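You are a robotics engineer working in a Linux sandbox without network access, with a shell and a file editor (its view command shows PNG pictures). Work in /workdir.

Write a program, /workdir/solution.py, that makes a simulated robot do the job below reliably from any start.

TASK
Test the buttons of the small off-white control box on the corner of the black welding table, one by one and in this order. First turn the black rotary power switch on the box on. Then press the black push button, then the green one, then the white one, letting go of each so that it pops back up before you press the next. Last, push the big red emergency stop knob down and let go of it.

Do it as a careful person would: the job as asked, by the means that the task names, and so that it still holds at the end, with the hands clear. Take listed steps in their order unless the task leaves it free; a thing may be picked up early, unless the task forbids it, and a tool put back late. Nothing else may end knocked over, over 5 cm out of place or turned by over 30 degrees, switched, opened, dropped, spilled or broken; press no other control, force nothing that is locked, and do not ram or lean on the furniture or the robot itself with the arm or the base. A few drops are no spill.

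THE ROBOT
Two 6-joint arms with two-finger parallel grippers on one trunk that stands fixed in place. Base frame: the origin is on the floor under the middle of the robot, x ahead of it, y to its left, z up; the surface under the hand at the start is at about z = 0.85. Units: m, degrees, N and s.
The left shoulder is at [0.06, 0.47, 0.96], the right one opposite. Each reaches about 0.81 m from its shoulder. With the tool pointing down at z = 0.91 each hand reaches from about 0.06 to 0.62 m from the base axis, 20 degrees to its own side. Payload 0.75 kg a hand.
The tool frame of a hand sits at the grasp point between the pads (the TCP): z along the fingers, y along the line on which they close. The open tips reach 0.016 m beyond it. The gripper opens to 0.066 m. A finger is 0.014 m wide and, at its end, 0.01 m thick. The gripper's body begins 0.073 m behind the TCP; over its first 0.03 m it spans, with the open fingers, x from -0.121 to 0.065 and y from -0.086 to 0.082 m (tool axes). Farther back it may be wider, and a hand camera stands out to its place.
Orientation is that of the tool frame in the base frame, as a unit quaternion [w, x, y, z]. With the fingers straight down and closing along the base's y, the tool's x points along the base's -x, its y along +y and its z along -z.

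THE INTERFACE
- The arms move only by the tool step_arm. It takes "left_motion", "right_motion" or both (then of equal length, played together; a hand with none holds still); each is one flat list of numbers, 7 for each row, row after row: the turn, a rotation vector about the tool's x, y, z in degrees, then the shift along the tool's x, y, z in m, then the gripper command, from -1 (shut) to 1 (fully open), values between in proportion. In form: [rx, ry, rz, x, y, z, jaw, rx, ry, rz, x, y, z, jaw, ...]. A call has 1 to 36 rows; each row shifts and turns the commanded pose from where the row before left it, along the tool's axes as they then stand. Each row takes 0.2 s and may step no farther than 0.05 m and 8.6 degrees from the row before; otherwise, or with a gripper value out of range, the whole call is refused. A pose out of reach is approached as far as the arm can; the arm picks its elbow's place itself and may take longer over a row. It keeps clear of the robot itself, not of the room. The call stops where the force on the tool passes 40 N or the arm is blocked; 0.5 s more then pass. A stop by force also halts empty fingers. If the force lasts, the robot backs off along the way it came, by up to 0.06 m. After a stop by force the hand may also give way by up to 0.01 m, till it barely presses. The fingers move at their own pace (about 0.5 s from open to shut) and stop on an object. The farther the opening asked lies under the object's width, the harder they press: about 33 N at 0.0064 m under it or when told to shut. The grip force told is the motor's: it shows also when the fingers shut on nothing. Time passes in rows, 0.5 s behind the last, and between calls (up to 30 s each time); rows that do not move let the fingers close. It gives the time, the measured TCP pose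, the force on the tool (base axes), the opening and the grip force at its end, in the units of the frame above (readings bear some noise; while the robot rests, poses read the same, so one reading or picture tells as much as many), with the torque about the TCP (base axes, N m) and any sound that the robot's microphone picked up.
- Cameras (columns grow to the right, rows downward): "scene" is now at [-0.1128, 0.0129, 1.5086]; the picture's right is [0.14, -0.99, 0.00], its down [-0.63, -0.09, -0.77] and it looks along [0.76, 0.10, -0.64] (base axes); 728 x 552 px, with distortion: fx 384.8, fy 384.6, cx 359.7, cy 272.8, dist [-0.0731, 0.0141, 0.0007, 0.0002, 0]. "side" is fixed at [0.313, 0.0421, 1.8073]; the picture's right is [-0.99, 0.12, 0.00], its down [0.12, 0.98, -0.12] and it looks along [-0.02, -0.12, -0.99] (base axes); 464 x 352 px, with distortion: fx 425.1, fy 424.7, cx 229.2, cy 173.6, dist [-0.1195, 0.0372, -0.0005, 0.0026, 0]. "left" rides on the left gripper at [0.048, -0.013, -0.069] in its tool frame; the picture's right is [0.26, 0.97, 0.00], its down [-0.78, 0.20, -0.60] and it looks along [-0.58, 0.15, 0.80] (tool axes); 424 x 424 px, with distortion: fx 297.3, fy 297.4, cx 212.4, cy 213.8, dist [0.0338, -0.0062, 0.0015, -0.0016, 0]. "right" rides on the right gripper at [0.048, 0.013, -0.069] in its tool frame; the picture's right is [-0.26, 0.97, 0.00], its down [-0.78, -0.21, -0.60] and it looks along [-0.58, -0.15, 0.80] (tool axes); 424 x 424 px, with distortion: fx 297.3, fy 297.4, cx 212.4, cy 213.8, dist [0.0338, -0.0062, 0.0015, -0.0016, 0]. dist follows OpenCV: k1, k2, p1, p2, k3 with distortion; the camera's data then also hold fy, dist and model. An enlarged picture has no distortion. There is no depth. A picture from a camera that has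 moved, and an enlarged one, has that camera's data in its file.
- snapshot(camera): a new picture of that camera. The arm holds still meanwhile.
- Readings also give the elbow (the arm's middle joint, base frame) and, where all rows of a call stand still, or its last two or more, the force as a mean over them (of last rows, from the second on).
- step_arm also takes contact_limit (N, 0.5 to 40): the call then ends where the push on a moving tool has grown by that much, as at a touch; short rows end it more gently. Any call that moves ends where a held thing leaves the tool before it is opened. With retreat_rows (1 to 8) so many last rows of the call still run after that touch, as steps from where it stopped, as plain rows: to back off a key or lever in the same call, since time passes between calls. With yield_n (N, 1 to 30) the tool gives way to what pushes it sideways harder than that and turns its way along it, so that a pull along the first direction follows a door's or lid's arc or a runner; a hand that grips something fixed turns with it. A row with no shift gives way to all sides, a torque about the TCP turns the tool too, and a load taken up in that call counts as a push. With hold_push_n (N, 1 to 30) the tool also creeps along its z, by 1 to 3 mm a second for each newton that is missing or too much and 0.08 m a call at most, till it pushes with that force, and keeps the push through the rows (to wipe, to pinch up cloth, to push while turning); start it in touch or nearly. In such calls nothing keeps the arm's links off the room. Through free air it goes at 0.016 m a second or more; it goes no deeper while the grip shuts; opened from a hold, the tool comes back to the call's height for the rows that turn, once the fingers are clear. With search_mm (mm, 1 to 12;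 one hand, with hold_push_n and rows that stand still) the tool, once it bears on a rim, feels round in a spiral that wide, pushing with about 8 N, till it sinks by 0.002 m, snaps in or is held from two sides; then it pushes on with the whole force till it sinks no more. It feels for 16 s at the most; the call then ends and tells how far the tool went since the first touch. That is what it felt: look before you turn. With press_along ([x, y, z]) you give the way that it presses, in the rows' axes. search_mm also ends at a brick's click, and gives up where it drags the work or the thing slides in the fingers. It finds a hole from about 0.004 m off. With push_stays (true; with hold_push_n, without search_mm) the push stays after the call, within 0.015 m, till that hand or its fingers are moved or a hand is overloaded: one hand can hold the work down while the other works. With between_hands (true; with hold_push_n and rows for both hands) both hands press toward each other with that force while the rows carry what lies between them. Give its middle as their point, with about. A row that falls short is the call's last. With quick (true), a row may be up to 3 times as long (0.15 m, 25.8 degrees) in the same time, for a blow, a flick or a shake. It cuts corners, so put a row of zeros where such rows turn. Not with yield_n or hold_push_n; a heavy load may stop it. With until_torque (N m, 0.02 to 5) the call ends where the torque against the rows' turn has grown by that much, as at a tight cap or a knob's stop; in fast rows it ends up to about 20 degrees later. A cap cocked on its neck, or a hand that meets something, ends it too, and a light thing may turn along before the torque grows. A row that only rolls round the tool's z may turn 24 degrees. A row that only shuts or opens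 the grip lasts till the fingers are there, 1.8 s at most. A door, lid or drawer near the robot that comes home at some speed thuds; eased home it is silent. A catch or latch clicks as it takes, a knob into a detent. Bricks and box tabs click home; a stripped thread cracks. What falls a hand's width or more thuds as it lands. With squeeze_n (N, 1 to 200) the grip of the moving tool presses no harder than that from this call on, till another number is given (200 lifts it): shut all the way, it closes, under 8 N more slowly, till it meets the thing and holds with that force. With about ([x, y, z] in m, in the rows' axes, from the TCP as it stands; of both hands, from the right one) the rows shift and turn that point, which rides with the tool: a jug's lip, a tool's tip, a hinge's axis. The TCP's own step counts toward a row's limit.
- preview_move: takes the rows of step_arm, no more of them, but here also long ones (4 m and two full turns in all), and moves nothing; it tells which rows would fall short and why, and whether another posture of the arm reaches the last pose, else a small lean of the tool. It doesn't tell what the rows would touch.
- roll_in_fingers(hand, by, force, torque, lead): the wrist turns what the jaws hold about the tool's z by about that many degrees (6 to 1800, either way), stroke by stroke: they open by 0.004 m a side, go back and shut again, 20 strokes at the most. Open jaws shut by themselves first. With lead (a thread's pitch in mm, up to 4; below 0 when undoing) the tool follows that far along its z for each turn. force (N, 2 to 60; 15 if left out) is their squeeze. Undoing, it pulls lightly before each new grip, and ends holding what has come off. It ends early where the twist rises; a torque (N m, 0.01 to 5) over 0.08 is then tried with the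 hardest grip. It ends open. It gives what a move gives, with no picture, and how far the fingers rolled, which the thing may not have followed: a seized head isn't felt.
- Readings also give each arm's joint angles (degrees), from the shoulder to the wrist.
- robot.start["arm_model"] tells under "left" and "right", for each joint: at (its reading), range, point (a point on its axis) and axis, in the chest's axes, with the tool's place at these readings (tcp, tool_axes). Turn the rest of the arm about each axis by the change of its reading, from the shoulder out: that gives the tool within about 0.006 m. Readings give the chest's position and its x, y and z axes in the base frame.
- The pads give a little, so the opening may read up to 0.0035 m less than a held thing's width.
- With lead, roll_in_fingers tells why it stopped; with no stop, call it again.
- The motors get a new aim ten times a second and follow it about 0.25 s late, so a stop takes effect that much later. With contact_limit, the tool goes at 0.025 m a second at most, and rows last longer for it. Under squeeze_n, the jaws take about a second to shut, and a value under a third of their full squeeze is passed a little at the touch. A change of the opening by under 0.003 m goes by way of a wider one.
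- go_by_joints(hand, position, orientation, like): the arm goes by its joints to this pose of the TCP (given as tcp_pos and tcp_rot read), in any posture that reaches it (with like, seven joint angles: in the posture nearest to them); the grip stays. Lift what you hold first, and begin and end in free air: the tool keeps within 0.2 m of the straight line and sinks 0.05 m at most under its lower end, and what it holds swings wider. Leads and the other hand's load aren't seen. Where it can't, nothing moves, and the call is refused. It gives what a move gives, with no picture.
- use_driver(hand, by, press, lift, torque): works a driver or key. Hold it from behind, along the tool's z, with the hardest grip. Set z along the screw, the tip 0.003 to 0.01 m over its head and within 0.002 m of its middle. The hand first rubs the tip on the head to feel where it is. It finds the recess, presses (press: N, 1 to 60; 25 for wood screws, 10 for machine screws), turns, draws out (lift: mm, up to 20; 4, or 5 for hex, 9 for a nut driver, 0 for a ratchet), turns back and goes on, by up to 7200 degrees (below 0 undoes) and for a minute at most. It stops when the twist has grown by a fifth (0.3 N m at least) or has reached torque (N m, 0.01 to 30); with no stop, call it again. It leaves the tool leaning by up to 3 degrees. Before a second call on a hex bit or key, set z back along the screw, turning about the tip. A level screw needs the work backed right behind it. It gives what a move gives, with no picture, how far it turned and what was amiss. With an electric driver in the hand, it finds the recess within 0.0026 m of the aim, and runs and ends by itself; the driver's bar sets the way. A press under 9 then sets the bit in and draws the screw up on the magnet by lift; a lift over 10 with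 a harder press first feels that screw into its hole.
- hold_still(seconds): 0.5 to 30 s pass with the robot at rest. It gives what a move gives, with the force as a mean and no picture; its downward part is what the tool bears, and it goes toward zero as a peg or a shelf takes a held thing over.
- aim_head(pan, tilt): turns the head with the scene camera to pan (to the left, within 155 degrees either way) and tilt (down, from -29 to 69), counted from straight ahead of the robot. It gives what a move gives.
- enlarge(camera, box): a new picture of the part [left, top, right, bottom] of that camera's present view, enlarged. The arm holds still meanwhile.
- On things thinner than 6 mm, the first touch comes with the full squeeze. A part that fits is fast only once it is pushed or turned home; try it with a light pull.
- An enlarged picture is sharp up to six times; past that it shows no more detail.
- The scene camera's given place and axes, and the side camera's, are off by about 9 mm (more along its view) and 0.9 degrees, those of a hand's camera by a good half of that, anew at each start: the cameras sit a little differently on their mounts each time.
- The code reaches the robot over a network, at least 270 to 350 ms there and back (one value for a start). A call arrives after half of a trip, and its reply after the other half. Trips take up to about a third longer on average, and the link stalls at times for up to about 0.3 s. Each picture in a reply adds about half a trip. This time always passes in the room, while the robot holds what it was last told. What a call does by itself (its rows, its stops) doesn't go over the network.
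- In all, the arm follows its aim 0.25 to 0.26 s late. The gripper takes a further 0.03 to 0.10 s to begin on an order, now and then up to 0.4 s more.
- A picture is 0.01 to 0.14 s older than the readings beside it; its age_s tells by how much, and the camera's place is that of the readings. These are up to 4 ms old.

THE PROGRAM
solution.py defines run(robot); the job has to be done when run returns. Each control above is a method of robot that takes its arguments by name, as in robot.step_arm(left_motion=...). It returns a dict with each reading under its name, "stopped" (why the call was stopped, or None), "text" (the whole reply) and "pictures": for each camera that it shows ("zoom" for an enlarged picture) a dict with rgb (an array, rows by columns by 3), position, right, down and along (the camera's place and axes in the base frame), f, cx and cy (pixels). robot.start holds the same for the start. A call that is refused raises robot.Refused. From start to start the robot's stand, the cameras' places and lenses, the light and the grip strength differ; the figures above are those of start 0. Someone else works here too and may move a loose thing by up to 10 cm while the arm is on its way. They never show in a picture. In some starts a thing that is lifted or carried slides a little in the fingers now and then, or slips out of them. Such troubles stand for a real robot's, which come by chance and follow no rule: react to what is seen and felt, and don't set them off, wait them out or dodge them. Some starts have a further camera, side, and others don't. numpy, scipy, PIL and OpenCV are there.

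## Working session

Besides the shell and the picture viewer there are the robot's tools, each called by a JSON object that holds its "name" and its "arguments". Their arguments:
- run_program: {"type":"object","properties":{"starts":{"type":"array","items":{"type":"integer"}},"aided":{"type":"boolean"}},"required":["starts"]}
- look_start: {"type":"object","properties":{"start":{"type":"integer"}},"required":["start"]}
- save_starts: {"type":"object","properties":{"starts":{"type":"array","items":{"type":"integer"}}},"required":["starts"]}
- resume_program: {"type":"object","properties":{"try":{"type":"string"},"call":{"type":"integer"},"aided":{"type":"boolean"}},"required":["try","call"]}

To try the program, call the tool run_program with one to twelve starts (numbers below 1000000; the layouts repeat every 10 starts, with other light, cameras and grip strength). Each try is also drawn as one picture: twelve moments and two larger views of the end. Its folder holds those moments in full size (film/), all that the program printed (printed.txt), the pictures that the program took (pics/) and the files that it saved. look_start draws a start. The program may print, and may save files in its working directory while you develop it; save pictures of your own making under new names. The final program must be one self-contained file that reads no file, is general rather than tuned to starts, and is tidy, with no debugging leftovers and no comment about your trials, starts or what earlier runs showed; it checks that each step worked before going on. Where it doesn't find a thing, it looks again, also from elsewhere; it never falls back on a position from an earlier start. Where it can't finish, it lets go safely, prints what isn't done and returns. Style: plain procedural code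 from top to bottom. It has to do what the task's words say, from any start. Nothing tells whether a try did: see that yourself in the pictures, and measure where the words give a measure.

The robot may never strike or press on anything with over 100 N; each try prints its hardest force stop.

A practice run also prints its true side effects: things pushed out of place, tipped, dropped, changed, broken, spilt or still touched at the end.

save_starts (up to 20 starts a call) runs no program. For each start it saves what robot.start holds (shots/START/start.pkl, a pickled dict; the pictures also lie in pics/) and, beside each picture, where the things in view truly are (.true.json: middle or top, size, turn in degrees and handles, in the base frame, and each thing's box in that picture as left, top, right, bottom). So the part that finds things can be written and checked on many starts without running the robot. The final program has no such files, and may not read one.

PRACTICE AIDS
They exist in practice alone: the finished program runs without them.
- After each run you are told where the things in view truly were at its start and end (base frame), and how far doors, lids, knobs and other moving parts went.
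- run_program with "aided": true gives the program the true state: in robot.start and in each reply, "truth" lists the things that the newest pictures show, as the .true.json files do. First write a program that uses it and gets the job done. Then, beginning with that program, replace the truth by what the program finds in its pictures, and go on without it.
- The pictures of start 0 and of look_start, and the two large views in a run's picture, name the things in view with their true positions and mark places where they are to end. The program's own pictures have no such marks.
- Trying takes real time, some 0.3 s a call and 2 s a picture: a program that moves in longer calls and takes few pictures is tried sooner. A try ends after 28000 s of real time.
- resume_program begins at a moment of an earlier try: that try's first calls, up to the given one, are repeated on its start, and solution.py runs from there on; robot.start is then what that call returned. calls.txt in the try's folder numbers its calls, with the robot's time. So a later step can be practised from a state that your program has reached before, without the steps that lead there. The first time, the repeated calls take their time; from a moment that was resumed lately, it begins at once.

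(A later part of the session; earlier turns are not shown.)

```bash
cd /workdir && cat dev/main.py && cat dev/hooks.py && ls runs
```

```text
"""Tests the control box: power switch on, black, green and white button, emergency stop.

The head camera finds the box. The working hand's camera then measures where its own
fingertips are and, above each control, where the box lies, by fitting an outline model.
"""
import cv2
import numpy as np
from scipy.ndimage import map_coordinates
from scipy.spatial.transform import Rotation

# The box's frame has its origin where the switch's axis meets the face, x toward
# the ON mark, y toward the OFF mark and z up. Lengths are in m, angles in degrees.
BUTTONS = {"black": (-0.055, 0.007), "green": (-0.055, -0.043), "white": (-0.055, -0.093)}
BUTTON_TOP, BUTTON_TRAVEL = 0.008, 0.004
KNOB, KNOB_TOP, KNOB_TRAVEL = (0.0, -0.172), 0.038, 0.007
BLADE_TOP, BLADE_GRIP = 0.025, 0.012
FACE_MIDDLE = np.array([-0.025, -0.085, 0.0])
ROUGH_FACE_Z = 0.85 + 0.056

TIP = np.array([0.0, 0.0, 0.016])
WRIST_TO_TIP, WRIST_REACH = 0.216, 0.597
DOWN = np.diag([-1.0, 1.0, -1.0])
SIDE = {"left": 1.0, "right": -1.0}
HALF_OPEN, SHUT = 0.0, -1.0
HOVER = 0.05


class Trouble(Exception):
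    """A step could not be done."""


# ---------------------------------------------------------------- shapes

def turn(vector):
    return Rotation.from_rotvec(vector).as_matrix()


def yaw(degrees):
    return turn([0.0, 0.0, np.radians(degrees)])


def ring(centre, radius, z):
    a = np.linspace(0, 2 * np.pi, 24, endpoint=False)
    return np.c_[centre[0] + radius * np.cos(a), centre[1] + radius * np.sin(a), np.full(24, z)]


def rectangle(x0, x1, y0, y1, z):
    return np.array([[x, y, z] for x in np.linspace(x0, x1, 7) for y in np.linspace(y0, y1, 7)])


def box_shapes(angle):
    """The box's parts as convex clouds of points, with the switch turned by this angle."""
    shapes = {
        "case": np.vstack([rectangle(-0.092, 0.042, -0.207, 0.037, 0.0),
                           rectangle(-0.095, 0.045, -0.21, 0.04, -0.003),
                           rectangle(-0.095, 0.045, -0.21, 0.04, -0.054)]),
        "display": rectangle(-0.0165, 0.011, -0.1275, -0.043, 0.0005),
        "collar": ring(KNOB, 0.03, 0.0),
        "knob": np.vstack([ring(KNOB, radius, z) for radius, z in
                           ((0.02, 0.0262), (0.02, 0.032), (0.0184, 0.034), (0.014, 0.0355), (0.007, 0.037))]),
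        "dial": np.vstack([ring((0, 0), 0.0157, z) for z in (0.0014, 0.0062)]),
        "blade": np.vstack([rectangle(-0.0038, 0.0038, -0.0155, 0.0155, z)
                            for z in (0.006, BLADE_TOP)]) @ yaw(-angle).T,
    }
    for name in ("black", "green"):
        shapes[name] = np.vstack([ring(BUTTONS[name], 0.0108, z) for z in (0.0024, 0.0075)])
    return shapes


def finger_shapes(width, whole=False):
    """The two fingertips, or generous hulls of the whole fingers, in the tool's frame."""
    points = [[x, y, 0.016] for x in (-0.005, 0.005) for y in (-0.0003, 0.001)]
    points += [[0.0109, 0.0023, -0.01], [-0.0142, 0.0023, -0.01], [0.0109, 0.0113, -0.01], [-0.0109, 0.0113, -0.01]]
    if whole:
        points += [[x, y, z] for x, z in ((0.014, -0.02), (-0.02, -0.02), (0.02, -0.05), (-0.03, -0.05))
                   for y in (0.0, 0.03)]
    points = np.array(points) + [0, width / 2, 0]
    return {"one": points, "other": points * [1, -1, 1]}


# ---------------------------------------------------------------- pictures

def view_of(picture):
    """An undistorted picture with its camera. In 'light', black and coloured parts are dark alike."""
    k = np.array([[picture["f"], 0, picture["cx"]], [0, picture.get("fy", picture["f"]), picture["cy"]], [0, 0, 1.0]])
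    rgb = np.ascontiguousarray(picture["rgb"])
    if "dist" in picture:
        size = rgb.shape[1::-1]
        maps = cv2.initUndistortRectifyMap(k, np.array(picture["dist"], float), None, k, size, cv2.CV_32FC1)
        rgb = cv2.remap(rgb, *maps, cv2.INTER_LINEAR, borderMode=cv2.BORDER_REPLICATE)
    axes = np.array([picture["right"], picture["down"], picture["along"]]).T
    return {"rgb": rgb, "light": cv2.GaussianBlur(rgb.min(axis=2).astype(np.float32), (0, 0), 0.8),
            "f": k.diagonal()[:2], "centre": k[:2, 2], "position": np.array(picture["position"], float),
            "axes": Rotation.from_matrix(axes).as_matrix()}


def project(view, points):
    return points[..., :2] / np.maximum(points[..., 2:], 0.01) * view["f"] + view["centre"]


def sample(view, pixels):
    return map_coordinates(view["light"], [pixels[..., 1], pixels[..., 0]], order=1, mode="nearest")


def hulls_of(view, shapes, rot, shift):
    """Each part's outline: its corners (camera frame), their pixels, and its sides' normals and lengths."""
    hulls = {}
    for name, points in shapes.items():
        points = points @ rot.T + shift
        points = points[points[:, 2] > 0.015]
        if len(points) < 4:
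            continue
        pixels = project(view, points)
        order = cv2.convexHull(pixels.astype(np.float32), returnPoints=False)[:, 0]
        sides = np.roll(pixels[order], -1, axis=0) - pixels[order]
        lengths = np.maximum(np.linalg.norm(sides, axis=1), 1e-6)
        hulls[name] = (points[order], pixels[order], np.c_[sides[:, 1], -sides[:, 0]] / lengths[:, None], lengths)
    return hulls


def outside(hull, pixels):
    """How far outside of an outline each pixel lies."""
    return ((pixels[:, None] - hull[1]) * hull[2]).sum(axis=2).max(axis=1)


def outline(view, shapes, rot, shift, covers=(), spacing=4.0):
    """Visible points on the parts' outlines (camera frame), their normals toward the light side, their parts."""
    hulls = hulls_of(view, shapes, rot, shift)
    size = np.array(view["light"].shape[::-1])
    found = [(np.zeros((0, 3)), np.zeros((0, 2)), np.zeros(0, str))]
    for name, (corners, _, normals, lengths) in hulls.items():
        ends = np.r_[0, np.cumsum(lengths)]
        along = np.linspace(0, ends[-1], int(ends[-1] / spacing) + 1, endpoint=False)
        side = np.searchsorted(ends, along, "right") - 1
        share = ((along - ends[side]) / lengths[side])[:, None]
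        points = corners[side] * (1 - share) + np.roll(corners, -1, axis=0)[side] * share
        pixels = project(view, points)
        seen = ((pixels > 5) & (pixels < size - 6)).all(axis=1)
        if name == "case":
            # Its lower edges lie in shadow; and it is the one part that is lighter than what is around it.
            seen &= (points - shift) @ rot[:, 2] > -0.006
            normals = -normals
        for other in hulls.keys() - {name, "case"}:
            seen &= outside(hulls[other], pixels) > 3
        for cover in covers:
            seen &= outside(cover, pixels) > 6
        found.append((points[seen], normals[side][seen], np.full(seen.sum(), name)))
    return [np.concatenate(column) for column in zip(*found)]


def seek_edges(view, pixels, normals, reach):
    """How far along each normal the best step from dark to light lies, and its height."""
    offsets = np.arange(-reach - 1.0, reach + 1.5)
    profile = sample(view, pixels[:, None] + normals[:, None] * offsets[:, None])
    rise, offsets = profile[:, 2:] - profile[:, :-2], offsets[1:-1]
    best = np.clip((rise * (1 - 0.5 * (offsets / reach) ** 2)).argmax(axis=1), 1, len(offsets) - 2)
    before, peak, after = (rise[np.arange(len(rise)), best + k] for k in (-1, 0, 1))
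    fine = np.clip(0.5 * (before - after) / np.minimum(before - 2 * peak + after, -1e-3), -1, 1)
    return offsets[best] + fine, peak


def slopes(view, points, normals):
    """Pixels that an edge moves along its normal for each metre that its point moves."""
    depth = points[:, 2:]
    return np.c_[normals, -(normals * points[:, :2]).sum(axis=1, keepdims=True) / depth] * view["f"][0] / depth


def contrast(view, pixels, normals, gap):
    step = sample(view, pixels + gap * normals) - sample(view, pixels - gap * normals)
    return np.clip(step, -80, 80).sum(axis=-1)


def fit_box(view, shapes, rot, shift, pivot, covers, spread, reaches):
    """Moves the model onto the picture's edges, by about spread (degrees, m) at most.

    Gives its pose in the camera's frame and the share of its edges that the picture bears out.
    """
    prior = np.repeat([np.radians(spread[0]), spread[1]], 3) ** -2.0
    moved = np.zeros(6)
    for reach in reaches:
        points, normals, names = outline(view, shapes, rot, shift, covers)
        if len(points) < 40:
            return rot, shift, 0.0
        miss, rise = seek_edges(view, project(view, points), normals, reach)
        slope = slopes(view, points, normals)
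        jacobian = np.c_[np.cross(points - pivot, slope), slope]
        trust = np.clip(rise / 25, 0, 1) * np.where(names == "case", 0.5, 1.0) / (2.0 * reach)
        change = np.zeros(6)
        for scale in (1.0, 0.5, 0.3, 0.3):
            weights = trust / (1 + ((miss - jacobian @ change) / (scale * reach)) ** 2)
            change = np.linalg.solve(jacobian.T @ (jacobian * weights[:, None]) + np.diag(prior),
                                     jacobian.T @ (weights * miss) - prior * moved)
        moved += change
        rot, shift = turn(change[:3]) @ rot, turn(change[:3]) @ (shift - pivot) + pivot + change[3:]
    agree = (abs(miss - jacobian @ change) < 1.5) & (rise > 10)
    enough_parts = sum(agree[names == name].sum() >= 8 for name in shapes) >= 3
    return rot, shift, float(agree.mean() * enough_parts)


def match_box(view, shapes, rot, shift, pivot, covers, spread):
    """Fits the box from its expected pose and, failing that, from the likeliest shifts across the picture."""
    best = fit_box(view, shapes, rot, shift, pivot, covers, spread, (16, 12, 8, 5, 3, 3))
    points, normals, _ = outline(view, shapes, rot, shift, covers, spacing=8.0)
    steps = np.linspace(-2 * spread[1], 2 * spread[1], 33)
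    shifts = np.array([[x, y, 0.0] for x in steps for y in steps])
    scores = contrast(view, project(view, points + shifts[:, None]), normals, 7)
    for _ in range(6):
        if best[2] > 0.85:
            break
        pick = shifts[scores.argmax()]
        scores[np.linalg.norm(shifts - pick, axis=1) < 0.4 * spread[1]] = -np.inf
        trial = fit_box(view, shapes, rot, shift + pick, pivot, covers, spread, (24, 16, 12, 8, 5, 3, 3))
        if trial[2] > best[2] + 0.05:
            best = trial
    return best


def finger_edges(view, width, rot, shift):
    points, normals, names = outline(view, finger_shapes(width), rot, shift, spacing=3.0)
    near_tip = (points - shift) @ rot[:, 2] > -0.008
    return points[near_tip], normals[near_tip], names[near_tip]


def fit_fingers(view, width, rot, shift):
    """Where the tool truly sits before its camera, and the share of the fingertips' edges that bear it out."""
    steps = np.arange(-0.016, 0.0161, 0.001)
    shifts = np.array([[x, y, z] for x in steps for y in steps for z in steps[::4]])
    points, normals, _ = finger_edges(view, width, rot, shift)
    shift = shift + shifts[contrast(view, project(view, points[::2] + shifts[:, None]), normals[::2], 4).argmax()]
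    for reach in (8, 6, 4, 3, 3):
        points, normals, names = finger_edges(view, width, rot, shift)
        miss, rise = seek_edges(view, project(view, points), normals, reach)
        slope = slopes(view, points, normals)
        weights = np.clip((rise - 15) / 25, 0, 1) / (1 + (miss / (0.4 * reach)) ** 2)
        shift = shift + np.linalg.solve(slope.T @ (slope * weights[:, None]) + 1e5 * np.eye(3),
                                        slope.T @ (weights * miss))
    agree = (abs(miss) < 1.5) & (rise > 20)
    return shift, min(agree[names == name].mean() for name in ("one", "other"))


def blade_angle(view, rot, shift):
    """How far the white mark on the switch is turned from OFF toward ON; None if it can't be made out."""
    angles = np.arange(-15.0, 105.1)
    mark = np.array([[0.0, y, BLADE_TOP] for y in np.linspace(0.0065, 0.0135, 6)])
    scores = []
    for angle in angles:
        left, middle, right = (sample(view, project(view, (mark + [x, 0, 0]) @ (rot @ yaw(-angle)).T + shift))
                               for x in (-0.0026, 0.0, 0.0026))
        scores.append(np.mean(middle - np.maximum(left, right)))
    return float(angles[np.argmax(scores)]) if max(scores) > 25 else None


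def blobs(mask):
    count, _, stats, centres = cv2.connectedComponentsWithStats(mask.astype(np.uint8))
    return [centres[i] for i in sorted(range(1, count), key=lambda i: -stats[i, 4]) if stats[i, 4] >= 6][:25]


def box_guesses(view):
    """Rough poses of the box, from each red spot beside yellow that has a green spot at the right distance."""
    hue, saturation, value = np.moveaxis(cv2.cvtColor(view["rgb"], cv2.COLOR_RGB2HSV), 2, 0)
    red = ((hue < 8) | (hue > 170)) & (saturation > 110) & (value > 70)
    yellow = (hue > 15) & (hue < 38) & (saturation > 90) & (value > 70)
    green = (hue > 48) & (hue < 85) & (saturation > 60) & (value > 45)

    def on_level(pixel, z):
        ray = view["axes"] @ np.r_[(pixel - view["centre"]) / view["f"], 1.0]
        return view["position"] + ray * (z - view["position"][2]) / min(ray[2], -1e-3)

    span = np.subtract(KNOB, BUTTONS["green"])
    guesses = []
    for knob in blobs(red & (cv2.dilate(yellow.astype(np.uint8), np.ones((31, 31), np.uint8)) > 0)):
        for button in blobs(green):
            start = on_level(button, ROUGH_FACE_Z + BUTTON_TOP)
            seen = (on_level(knob, ROUGH_FACE_Z + KNOB_TOP - 0.006) - start)[:2]
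            misfit = abs(np.linalg.norm(seen) / np.linalg.norm(span) - 1)
            if misfit < 0.3:
                rot = yaw(np.degrees(np.arctan2(seen[1], seen[0]) - np.arctan2(span[1], span[0])))
                guesses.append((misfit, rot, start - rot @ np.r_[BUTTONS["green"], BUTTON_TOP]))
    return [guess[1:] for guess in sorted(guesses, key=lambda guess: guess[0])[:4]]


# ---------------------------------------------------------------- moving

def tool_pose(reading, hand):
    w, x, y, z = reading[hand + "_tcp_rot"]
    return np.array(reading[hand + "_tcp_pos"]), Rotation.from_quat([x, y, z, w]).as_matrix()


def new_arm(start, hand):
    """'rot' and 'mount' place the tool in its camera's frame; 'lean' turns the read axes into the true ones."""
    view = view_of(start["pictures"][hand])
    position, axes = tool_pose(start, hand)
    mount = view["axes"].T @ (position - view["position"])
    return {"hand": hand, "rot": view["axes"].T @ axes, "mount": mount, "true_mount": mount, "lean": np.eye(3),
            "shoulder": np.add(start["chest position"], start["arm_model"][hand]["point"][1]),
            "heading": -90 * SIDE[hand], "jaw": HALF_OPEN}


def tip_place(job, arm):
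    """The fingertips' middle in the box's frame, by the last reading."""
    position, axes = tool_pose(job["reading"], arm["hand"])
    return job["rot"].T @ (position + axes @ TIP - job["origin"])


def step(job, arm, shift=(0, 0, 0), spin=(0, 0, 0), pace=0.02, rest=0):
    """Shifts the tool (base axes) and turns it (tool axes, radians) in one call; tells whether that ran through."""
    axes = tool_pose(job["reading"], arm["hand"])[1]
    shift, spin = np.array(shift, float), np.array(spin, float)
    count = int(np.clip(np.ceil(max(np.linalg.norm(shift) / pace, np.degrees(np.linalg.norm(spin)) / 7)), 1, 32))
    rows = [[*np.degrees(spin) / count, *(axes @ turn(spin * k / count)).T @ shift / count, arm["jaw"]]
            for k in range(count)]
    rows += [[0, 0, 0, 0, 0, 0, arm["jaw"]]] * rest
    job["reading"] = job["robot"].step_arm(**{arm["hand"] + "_motion": np.ravel(rows).tolist()})
    job["clicked"] = job["clicked"] or "click" in str(job["reading"].get("heard"))
    return not job["reading"]["stopped"]


def move_tool(job, arm, goal, goal_axes, pace):
    position, axes = tool_pose(job["reading"], arm["hand"])
    return step(job, arm, goal - position, Rotation.from_matrix(axes.T @ goal_axes).as_rotvec(), pace)


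def working_axes(job, arm, tip, heading):
    """Tool axes, as they will read, that point down at a place of the box; tilted as far as the reach needs it."""
    outward = job["origin"] + job["rot"] @ tip - arm["shoulder"]
    hinge = np.array([outward[1], -outward[0], 0.0]) / np.hypot(*outward[:2])
    for tilt in range(41):
        axes = arm["lean"].T @ turn(hinge * np.radians(tilt)) @ job["rot"] @ yaw(heading) @ DOWN
        if np.linalg.norm(outward - WRIST_TO_TIP * axes[:, 2]) < WRIST_REACH:
            return axes
    raise Trouble("the box is out of reach")


def move_tip(job, arm, tip, axes, pace=0.02):
    return move_tool(job, arm, job["origin"] + job["rot"] @ tip - axes @ TIP, axes, pace)


def hover(job, arm, tip, heading):
    """Takes the fingertips through free air to a place above the box."""
    tip = np.array(tip, float)
    for _ in range(4):
        through = move_tip(job, arm, tip, working_axes(job, arm, tip, heading), pace=0.025)
        miss = tip_place(job, arm) - tip
        if through and np.hypot(*miss[:2]) < 0.015 and abs(miss[2]) < 0.025:
            return
    raise Trouble("the hand does not get above the box")


def rise(job, arm, height, heading):
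    """Lifts the fingertips straight up, to about this height over the face."""
    tip = np.r_[tip_place(job, arm)[:2], height]
    for _ in range(5):
        if tip_place(job, arm)[2] > height - 0.012:
            return
        move_tip(job, arm, tip, working_axes(job, arm, tip, heading))
    raise Trouble("the hand does not come up from the box")


def sink(job, arm, spot, height, axes_at):
    """Lowers the fingertips onto a spot's vertical. The joints' friction can double a step, so it goes by halves."""
    for _ in range(14):
        tip = tip_place(job, arm)
        gap, centred = tip[2] - height, np.hypot(*(tip[:2] - spot)) < 0.003
        if gap < 0.002:
            return centred or np.hypot(*(tip[:2] - spot)) < 0.005
        goal = np.r_[spot, tip[2] - max(0.003, 0.45 * gap)]
        move_tip(job, arm, goal, axes_at(goal), pace=0.01)
    return False


def park(job, arm):
    """Takes a hand that is clear of the box to its own side."""
    goal = arm["shoulder"] + [0.23, -0.06 * SIDE[arm["hand"]], 0.2]
    for _ in range(3):
        if np.linalg.norm(tool_pose(job["reading"], arm["hand"])[0] - goal) < 0.08:
            return
        move_tool(job, arm, goal, yaw(arm["heading"]) @ DOWN, pace=0.035)


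# ---------------------------------------------------------------- finding

def box_in_picture(job, picture):
    """Takes the box's pose from a picture of the head or side camera, if it shows there."""
    view = view_of(picture)
    for rot, origin in box_guesses(view):
        rot, shift = view["axes"].T @ rot, view["axes"].T @ (origin - view["position"])
        rot, shift, fit = fit_box(view, box_shapes(job["angle"]), rot, shift, shift + rot @ FACE_MIDDLE,
                                  (), (1.5, 0.02), (8, 6, 4, 3, 3))
        if fit > 0.6:
            across = view["axes"] @ rot[:, 1]
            job["rot"] = yaw(np.degrees(np.arctan2(-across[0], across[1])))
            job["origin"] = view["position"] + view["axes"] @ shift
            return True
    return False


def find_box(job):
    """Looks for the box with the hands out of the way, turning the head if need be."""
    robot = job["robot"]
    for arm in job["arms"]:
        park(job, arm)
    for camera in ("scene", "side"):
        if camera in robot.start["pictures"] and box_in_picture(job, robot.snapshot(camera=camera)["pictures"][camera]):
            return
    for tilt in (45, 60, 30):
        for pan in (0, 35, -35):
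            job["reading"] = robot.aim_head(pan=pan, tilt=tilt)
            if box_in_picture(job, robot.snapshot(camera="scene")["pictures"]["scene"]):
                return
    raise Trouble("the control box is not to be seen")


def hand_view(job, arm):
    return view_of(job["robot"].snapshot(camera=arm["hand"])["pictures"][arm["hand"]])


def locate(job, arm, view, spread):
    """Fits the box in a hand's picture and corrects its place and the hand's lean. Gives the fit, or None."""
    axes = view["axes"] @ arm["rot"]
    read_tip = view["position"] + view["axes"] @ arm["mount"] + axes @ TIP
    seen_tip = arm["true_mount"] + arm["rot"] @ TIP
    rot = arm["rot"] @ (arm["lean"] @ axes).T @ job["rot"]
    shift = seen_tip - rot @ job["rot"].T @ (read_tip - job["origin"])
    fingers = finger_shapes(job["reading"][arm["hand"] + "_width"], whole=True)
    covers = hulls_of(view, fingers, arm["rot"], arm["true_mount"]).values()
    rot, shift, fit = match_box(view, box_shapes(job["angle"]), rot, shift, seen_tip, covers, spread)
    if fit < 0.65:
        return None
    job["origin"] = read_tip - job["rot"] @ rot.T @ (seen_tip - shift)
    arm["lean"] = job["rot"] @ rot.T @ arm["rot"] @ axes.T
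    return rot, shift


def survey(job, arm):
    """Looks at the box from above, and measures the fingertips against its light face. Tells whether both worked."""
    arm["jaw"] = HALF_OPEN
    y = FACE_MIDDLE[1] + 0.07 * SIDE[arm["hand"]]
    backdrop, found = 0.0, False
    for x, dy, z in ((-0.01, 0, 0.12), (-0.045, 0, 0.085), (-0.01, 0, 0.085), (-0.03, 0.02, 0.085), (-0.03, -0.02, 0.1)):
        hover(job, arm, (x, y + dy, z if found else 0.12), arm["heading"])
        view = hand_view(job, arm)
        backdrop = np.maximum(backdrop, view["light"])
        width = job["reading"][arm["hand"] + "_width"]
        mount, fit = fit_fingers({**view, "light": backdrop}, width, arm["rot"], arm["mount"])
        if fit > 0.7:
            arm["true_mount"] = mount
        located = locate(job, arm, view, (4.0, 0.01 if found else 0.025)) is not None
        if located and found and fit > 0.7:
            return True
        found = found or located
    return False


def take_arm(job, spot):
    """Gives the arm nearest to a spot of the box, ready above the box, with the other one parked."""
    place = job["origin"] + job["rot"] @ np.r_[spot, 0.0]
    arm, other = sorted(job["arms"], key=lambda arm: np.linalg.norm(arm["shoulder"] - place))
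    if arm is not job["arm"]:
        park(job, other)
        job["arm"] = arm
        if not survey(job, arm):
            find_box(job)
            if not survey(job, arm):
                raise Trouble("the hand's camera does not make out the box and the fingertips")
    return arm


def look_from_above(job, arm, spot, height, heading):
    """Hovers over a spot, or beside it if the view is poor, and yields each view in which the box is found."""
    arm["jaw"] = HALF_OPEN
    for dx, dy, dz in ((0, 0, 0), (-0.01, 0.015, 0.015), (0.01, -0.015, 0.03), (-0.02, 0.03, 0.05)):
        hover(job, arm, (spot[0] + dx, spot[1] + dy * SIDE[arm["hand"]], height + dz), heading)
        view = hand_view(job, arm)
        pose = locate(job, arm, view, (2.0, 0.005 + 0.3 * dz))
        if pose:
            yield (view, *pose)
    raise Trouble("the hand's camera does not make out the control")


# ---------------------------------------------------------------- the job

def read_switch(job, arm, heading):
    for view, rot, shift in look_from_above(job, arm, (0, 0), BLADE_TOP + 0.04, heading):
        angle = blade_angle(view, rot, shift)
        if angle is not None:
            return 0.0 if angle < 10 else 90.0 if angle > 80 else angle


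def switch_on(job):
    """Grips the switch's blade from above and turns it clockwise, till its mark is seen at ON."""
    arm = take_arm(job, (0, 0))
    heading = arm["heading"]
    job["angle"] = read_switch(job, arm, heading)
    for attempt in range(4):
        if job["angle"] == 90:
            return
        heading = arm["heading"] - job["angle"]
        if attempt:
            read_switch(job, arm, heading)
        if sink(job, arm, np.zeros(2), BLADE_GRIP, lambda tip: working_axes(job, arm, tip, heading)):
            arm["jaw"] = SHUT
            step(job, arm, rest=3)
            if 0.004 < job["reading"][arm["hand"] + "_width"] < 0.016:
                heading = arm["heading"] - 90
                job["angle"] = 90.0
                for _ in range(4):
                    axes = tool_pose(job["reading"], arm["hand"])[1]
                    goal = working_axes(job, arm, tip_place(job, arm), heading - 1 - 2 * attempt)
                    if step(job, arm, spin=(0, 0, Rotation.from_matrix(axes.T @ goal).as_rotvec()[2])):
                        break
            arm["jaw"] = HALF_OPEN
            step(job, arm, rest=3)
        rise(job, arm, BLADE_TOP + 0.035, heading)
        job["angle"] = read_switch(job, arm, heading)
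    if job["angle"] != 90:
        raise Trouble("the switch does not turn to ON")


def push_down(job, arm, spot, top, travel, most):
    """Pushes on a control, at most this far beyond where the soft arm stalls. Tells whether it went all the way."""
    job["clicked"] = False
    beyond = 0.0
    while beyond < most:
        clicked, before = job["clicked"], tip_place(job, arm)[2]
        through = step(job, arm, (0, 0, -0.005))
        beyond += 0.005 - (before - tip_place(job, arm)[2])
        if clicked or not through or tip_place(job, arm)[2] < top - travel - 0.01:
            break
    tip = tip_place(job, arm)
    at_bottom = beyond >= most and abs(tip[2] - (top - travel)) < 0.002
    return np.hypot(*(tip[:2] - spot)) < 0.011 and (job["clicked"] or at_bottom)


def press(job, spot, top, travel, most):
    """Presses a control down with the shut fingertips till it clicks, and lifts them off it."""
    arm = take_arm(job, spot)
    spot = np.array(spot)
    for _ in range(3):
        next(look_from_above(job, arm, spot, top + HOVER, arm["heading"]))
        axes = working_axes(job, arm, np.r_[spot, top + HOVER], arm["heading"])
        arm["jaw"] = SHUT
        step(job, arm, rest=2)
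        pressed = sink(job, arm, spot, top + 0.012, lambda tip: axes) and push_down(job, arm, spot, top, travel, most)
        rise(job, arm, top + HOVER, arm["heading"])
        if pressed:
            return
    raise Trouble("it does not go down")


def withdraw(job):
    """Lets go, lifts the working hand and takes it away from the box."""
    arm = job["arm"]
    if arm is None:
        return
    if tip_place(job, arm)[2] < KNOB_TOP + 0.03:
        if job["reading"][arm["hand"] + "_width"] > 0.003:
            arm["jaw"] = HALF_OPEN
            step(job, arm, rest=3)
        step(job, arm, (0, 0, 0.08))
    park(job, arm)


def run(robot):
    job = {"robot": robot, "reading": robot.start, "arms": [new_arm(robot.start, hand) for hand in SIDE],
           "arm": None, "angle": 0.0, "clicked": False}
    to_do = ["power switch", *(name + " button" for name in BUTTONS), "emergency stop"]
    try:
        if not box_in_picture(job, robot.start["pictures"]["scene"]):
            find_box(job)
        switch_on(job)
        print("done:", to_do.pop(0))
        for spot in BUTTONS.values():
            press(job, spot, BUTTON_TOP, BUTTON_TRAVEL, most=0.03)
            print("done:", to_do.pop(0))
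        press(job, KNOB, KNOB_TOP, KNOB_TRAVEL, most=0.06)
        print("done:", to_do.pop(0))
    except (Trouble, robot.Refused) as trouble:
        print(f"stopped at the {to_do[0]}: {trouble}. Not done: {', '.join(to_do)}")
    try:
        withdraw(job)
    except robot.Refused as refusal:
        print("the hand could not be taken away:", refusal)


# ======== development hooks
import pickle
np.set_printoptions(precision=1, suppress=True, linewidth=250)
_LOG, _LINES = [], []
def _p(*a): _LINES.append(' '.join(str(x) for x in a))
_step, _locate, _fit_fingers, _run, _match, _blade, _press, _bip = step, locate, fit_fingers, run, match_box, blade_angle, press, box_in_picture
def _true(r): return [round(t['now'] * (1 if t['moves'] == 'turns' else 1000), 1) for t in r.get('truth', [])] or ''
def step(job, arm, shift=(0, 0, 0), spin=(0, 0, 0), **k):
    o = _step(job, arm, shift, spin, **k); r = job['reading']; h = arm['hand']
    _p('  step', h[0], r['t'], 'd', 1000 * np.array(shift), np.degrees(spin), '-> tip', 1000 * tip_place(job, arm) if 'rot' in job else '', 'F', r[h + '_contact_force'], round(float(np.linalg.norm(r[h + '_contact_force']))), 'Tz', r[h + '_ft_torque'][2], 'w', r[h + '_width'], r[h + '_gripper_force'], 'elb', r[h + '_joint angles'][3], 'STOP ' + r['stopped'] if r['stopped'] else '', r.get('heard', ''), _true(r))
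    return o
def match_box(view, shapes, rot, shift, pivot, covers, spread):
    o = _match(view, shapes, rot, shift, pivot, covers, spread)
    _LOG.append(dict(kind='match', args=(view, shapes, rot, shift, pivot, list(covers), spread), out=o))
    return o
def locate(job, arm, view, spread):
    before = job['origin']
    o = _locate(job, arm, view, spread)
    _p('  look', arm['hand'][0], 'q %.2f' % _LOG[-1]['out'][2], 'tip', 1000 * tip_place(job, arm), 'origin', 1000 * job['origin'], 'change', 1000 * (job['origin'] - before), 'lean', np.degrees(Rotation.from_matrix(arm['lean']).as_rotvec()), '' if o else 'LOOKFAIL')
    return o
def fit_fingers(view, width, rot, shift):
    o = _fit_fingers(view, width, rot, shift)
    _LOG.append(dict(kind='fingers', args=(view, width, rot, shift), out=o))
    _p('  fingers', 1000 * rot.T @ (o[0] - shift), 'q %.2f' % o[1], width)
    return o
def blade_angle(*a):
    o = _blade(*a); _p('  blade', o); return o
def press(job, *a, **k):
    _p('PRESS', a); return _press(job, *a, **k)
def box_in_picture(job, pic):
    o = _bip(job, pic); _p('scene', o, 1000 * job['origin'] if o else '', np.degrees(np.arctan2(job['rot'][1, 0], job['rot'][0, 0])).round(1) if o else ''); return o
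def run(robot):
    try:
        _run(robot)
        if FINAL_LOOK:
            robot.snapshot(camera='scene')
    finally:
        open('trace.txt', 'w').write('\n'.join(_LINES) + '\n')
        for e in _LOG: e['args'][0].pop('rgb', None) if e['kind'] == 'fingers' else None
        pickle.dump(_LOG, open('log.pkl', 'wb'))
FINAL_LOOK = True
002_start0
003_start0
004_start0
004_start1
004_start2
004_start3
005_start0
006_start0
006_start1
```

```bash
cd /workdir && sed -i 's/spin=(0, 0, 0), \*\*k):/spin=(0, 0, 0), *a, **k):/; s/o = _step(job, arm, shift, spin, \*\*k)/o = _step(job, arm, shift, spin, *a, **k)/' dev/hooks.py && cat dev/main.py dev/hooks.py > solution.py && python -c "import solution"
```

```text
(no output)
```

{"name": "run_program", "arguments": {"starts": [0,1], "aided": true}}

```text
start 0: the program ran to its end; ended at 112 s after 83 calls; force stops 2, the hardest at 40 N; side effects: none; picture: runs/007_start0/film.png
truly, at the start (base frame, m): axis power switch middle [0.44, 0.055, 0.915], turned to 0.0 degrees (shut 0.0, open 90.0); axis near button middle [0.385, 0.062, 0.91], slid to -0.0 (shut 0.0, open 0.004); axis home button middle [0.385, 0.012, 0.91], slid to -0.0 (shut 0.0, open 0.004); axis far button middle [0.385, -0.038, 0.91], slid to -0.0 (shut 0.0, open 0.004); emergency stop knob middle [0.44, -0.117, 0.932], slid to 0.0 (shut 0.0, open 0.007)
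truly, at the end (base frame, m): axis power switch middle [0.44, 0.055, 0.915], turned to 90.0 degrees (shut 0.0, open 90.0); axis near button middle [0.385, 0.062, 0.91], slid to -0.0 (shut 0.0, open 0.004); axis home button middle [0.385, 0.012, 0.91], slid to -0.0 (shut 0.0, open 0.004); axis far button middle [0.385, -0.038, 0.91], slid to -0.0 (shut 0.0, open 0.004); emergency stop knob middle [0.44, -0.117, 0.925], slid to 0.007 (shut 0.0, open 0.007)
truly, parts that move: axis power switch turns from 0 (shut) to 90 (open) degrees: 0 at the start, 0 to 90 on the way, 90 at the end; axis near button slides from 0 (shut) to 4 (open) mm: -0 at the start, -0 to 4 on the way, -0 at the end; axis home button slides from 0 (shut) to 4 (open) mm: -0 at the start, -0 to 4 on the way, -0 at the end; axis far button slides from 0 (shut) to 4 (open) mm: -0 at the start, -0 to 4 on the way, -0 at the end; emergency stop knob slides from 0 (shut) to 7 (open) mm: 0 at the start, 0 to 7 on the way, 7 at the end; axis carriage slides from 0 (shut) to 1300 (open) mm: -194.4 at the start, -194.4 to -193.2 on the way, -193.2 at the end
done: power switch
done: black button
done: green button
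done: white button
done: emergency stop

start 1: the program ran to its end; ended at 101 s after 79 calls; force stops 1, the hardest at 40 N; side effects: none; picture: runs/007_start1/film.png
truly, at the start (base frame, m): axis power switch middle [0.49, 0.105, 0.915], turned to 0.0 degrees (shut 0.0, open 90.0); axis near button middle [0.435, 0.112, 0.91], slid to -0.0 (shut 0.0, open 0.004); axis home button middle [0.435, 0.062, 0.91], slid to -0.0 (shut 0.0, open 0.004); axis far button middle [0.435, 0.012, 0.91], slid to -0.0 (shut 0.0, open 0.004); emergency stop knob middle [0.49, -0.066, 0.932], slid to 0.0 (shut 0.0, open 0.007)
truly, at the end (base frame, m): axis power switch middle [0.49, 0.105, 0.915], turned to 90.0 degrees (shut 0.0, open 90.0); axis near button middle [0.435, 0.112, 0.91], slid to -0.0 (shut 0.0, open 0.004); axis home button middle [0.435, 0.062, 0.91], slid to -0.0 (shut 0.0, open 0.004); axis far button middle [0.435, 0.012, 0.91], slid to -0.0 (shut 0.0, open 0.004); emergency stop knob middle [0.49, -0.066, 0.925], slid to 0.007 (shut 0.0, open 0.007)
truly, parts that move: axis power switch turns from 0 (shut) to 90 (open) degrees: 0 at the start, 0 to 90 on the way, 90 at the end; axis near button slides from 0 (shut) to 4 (open) mm: -0 at the start, -0 to 4 on the way, -0 at the end; axis home button slides from 0 (shut) to 4 (open) mm: -0 at the start, -0 to 4 on the way, -0 at the end; axis far button slides from 0 (shut) to 4 (open) mm: -0 at the start, -0 to 4 on the way, -0 at the end; emergency stop knob slides from 0 (shut) to 7 (open) mm: 0 at the start, 0 to 7 on the way, 7 at the end; axis carriage slides from 0 (shut) to 1300 (open) mm: -194.4 at the start, -194.4 to -179.4 on the way, -179.4 at the end
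done: power switch
done: black button
done: green button
done: white button
done: emergency stop
```

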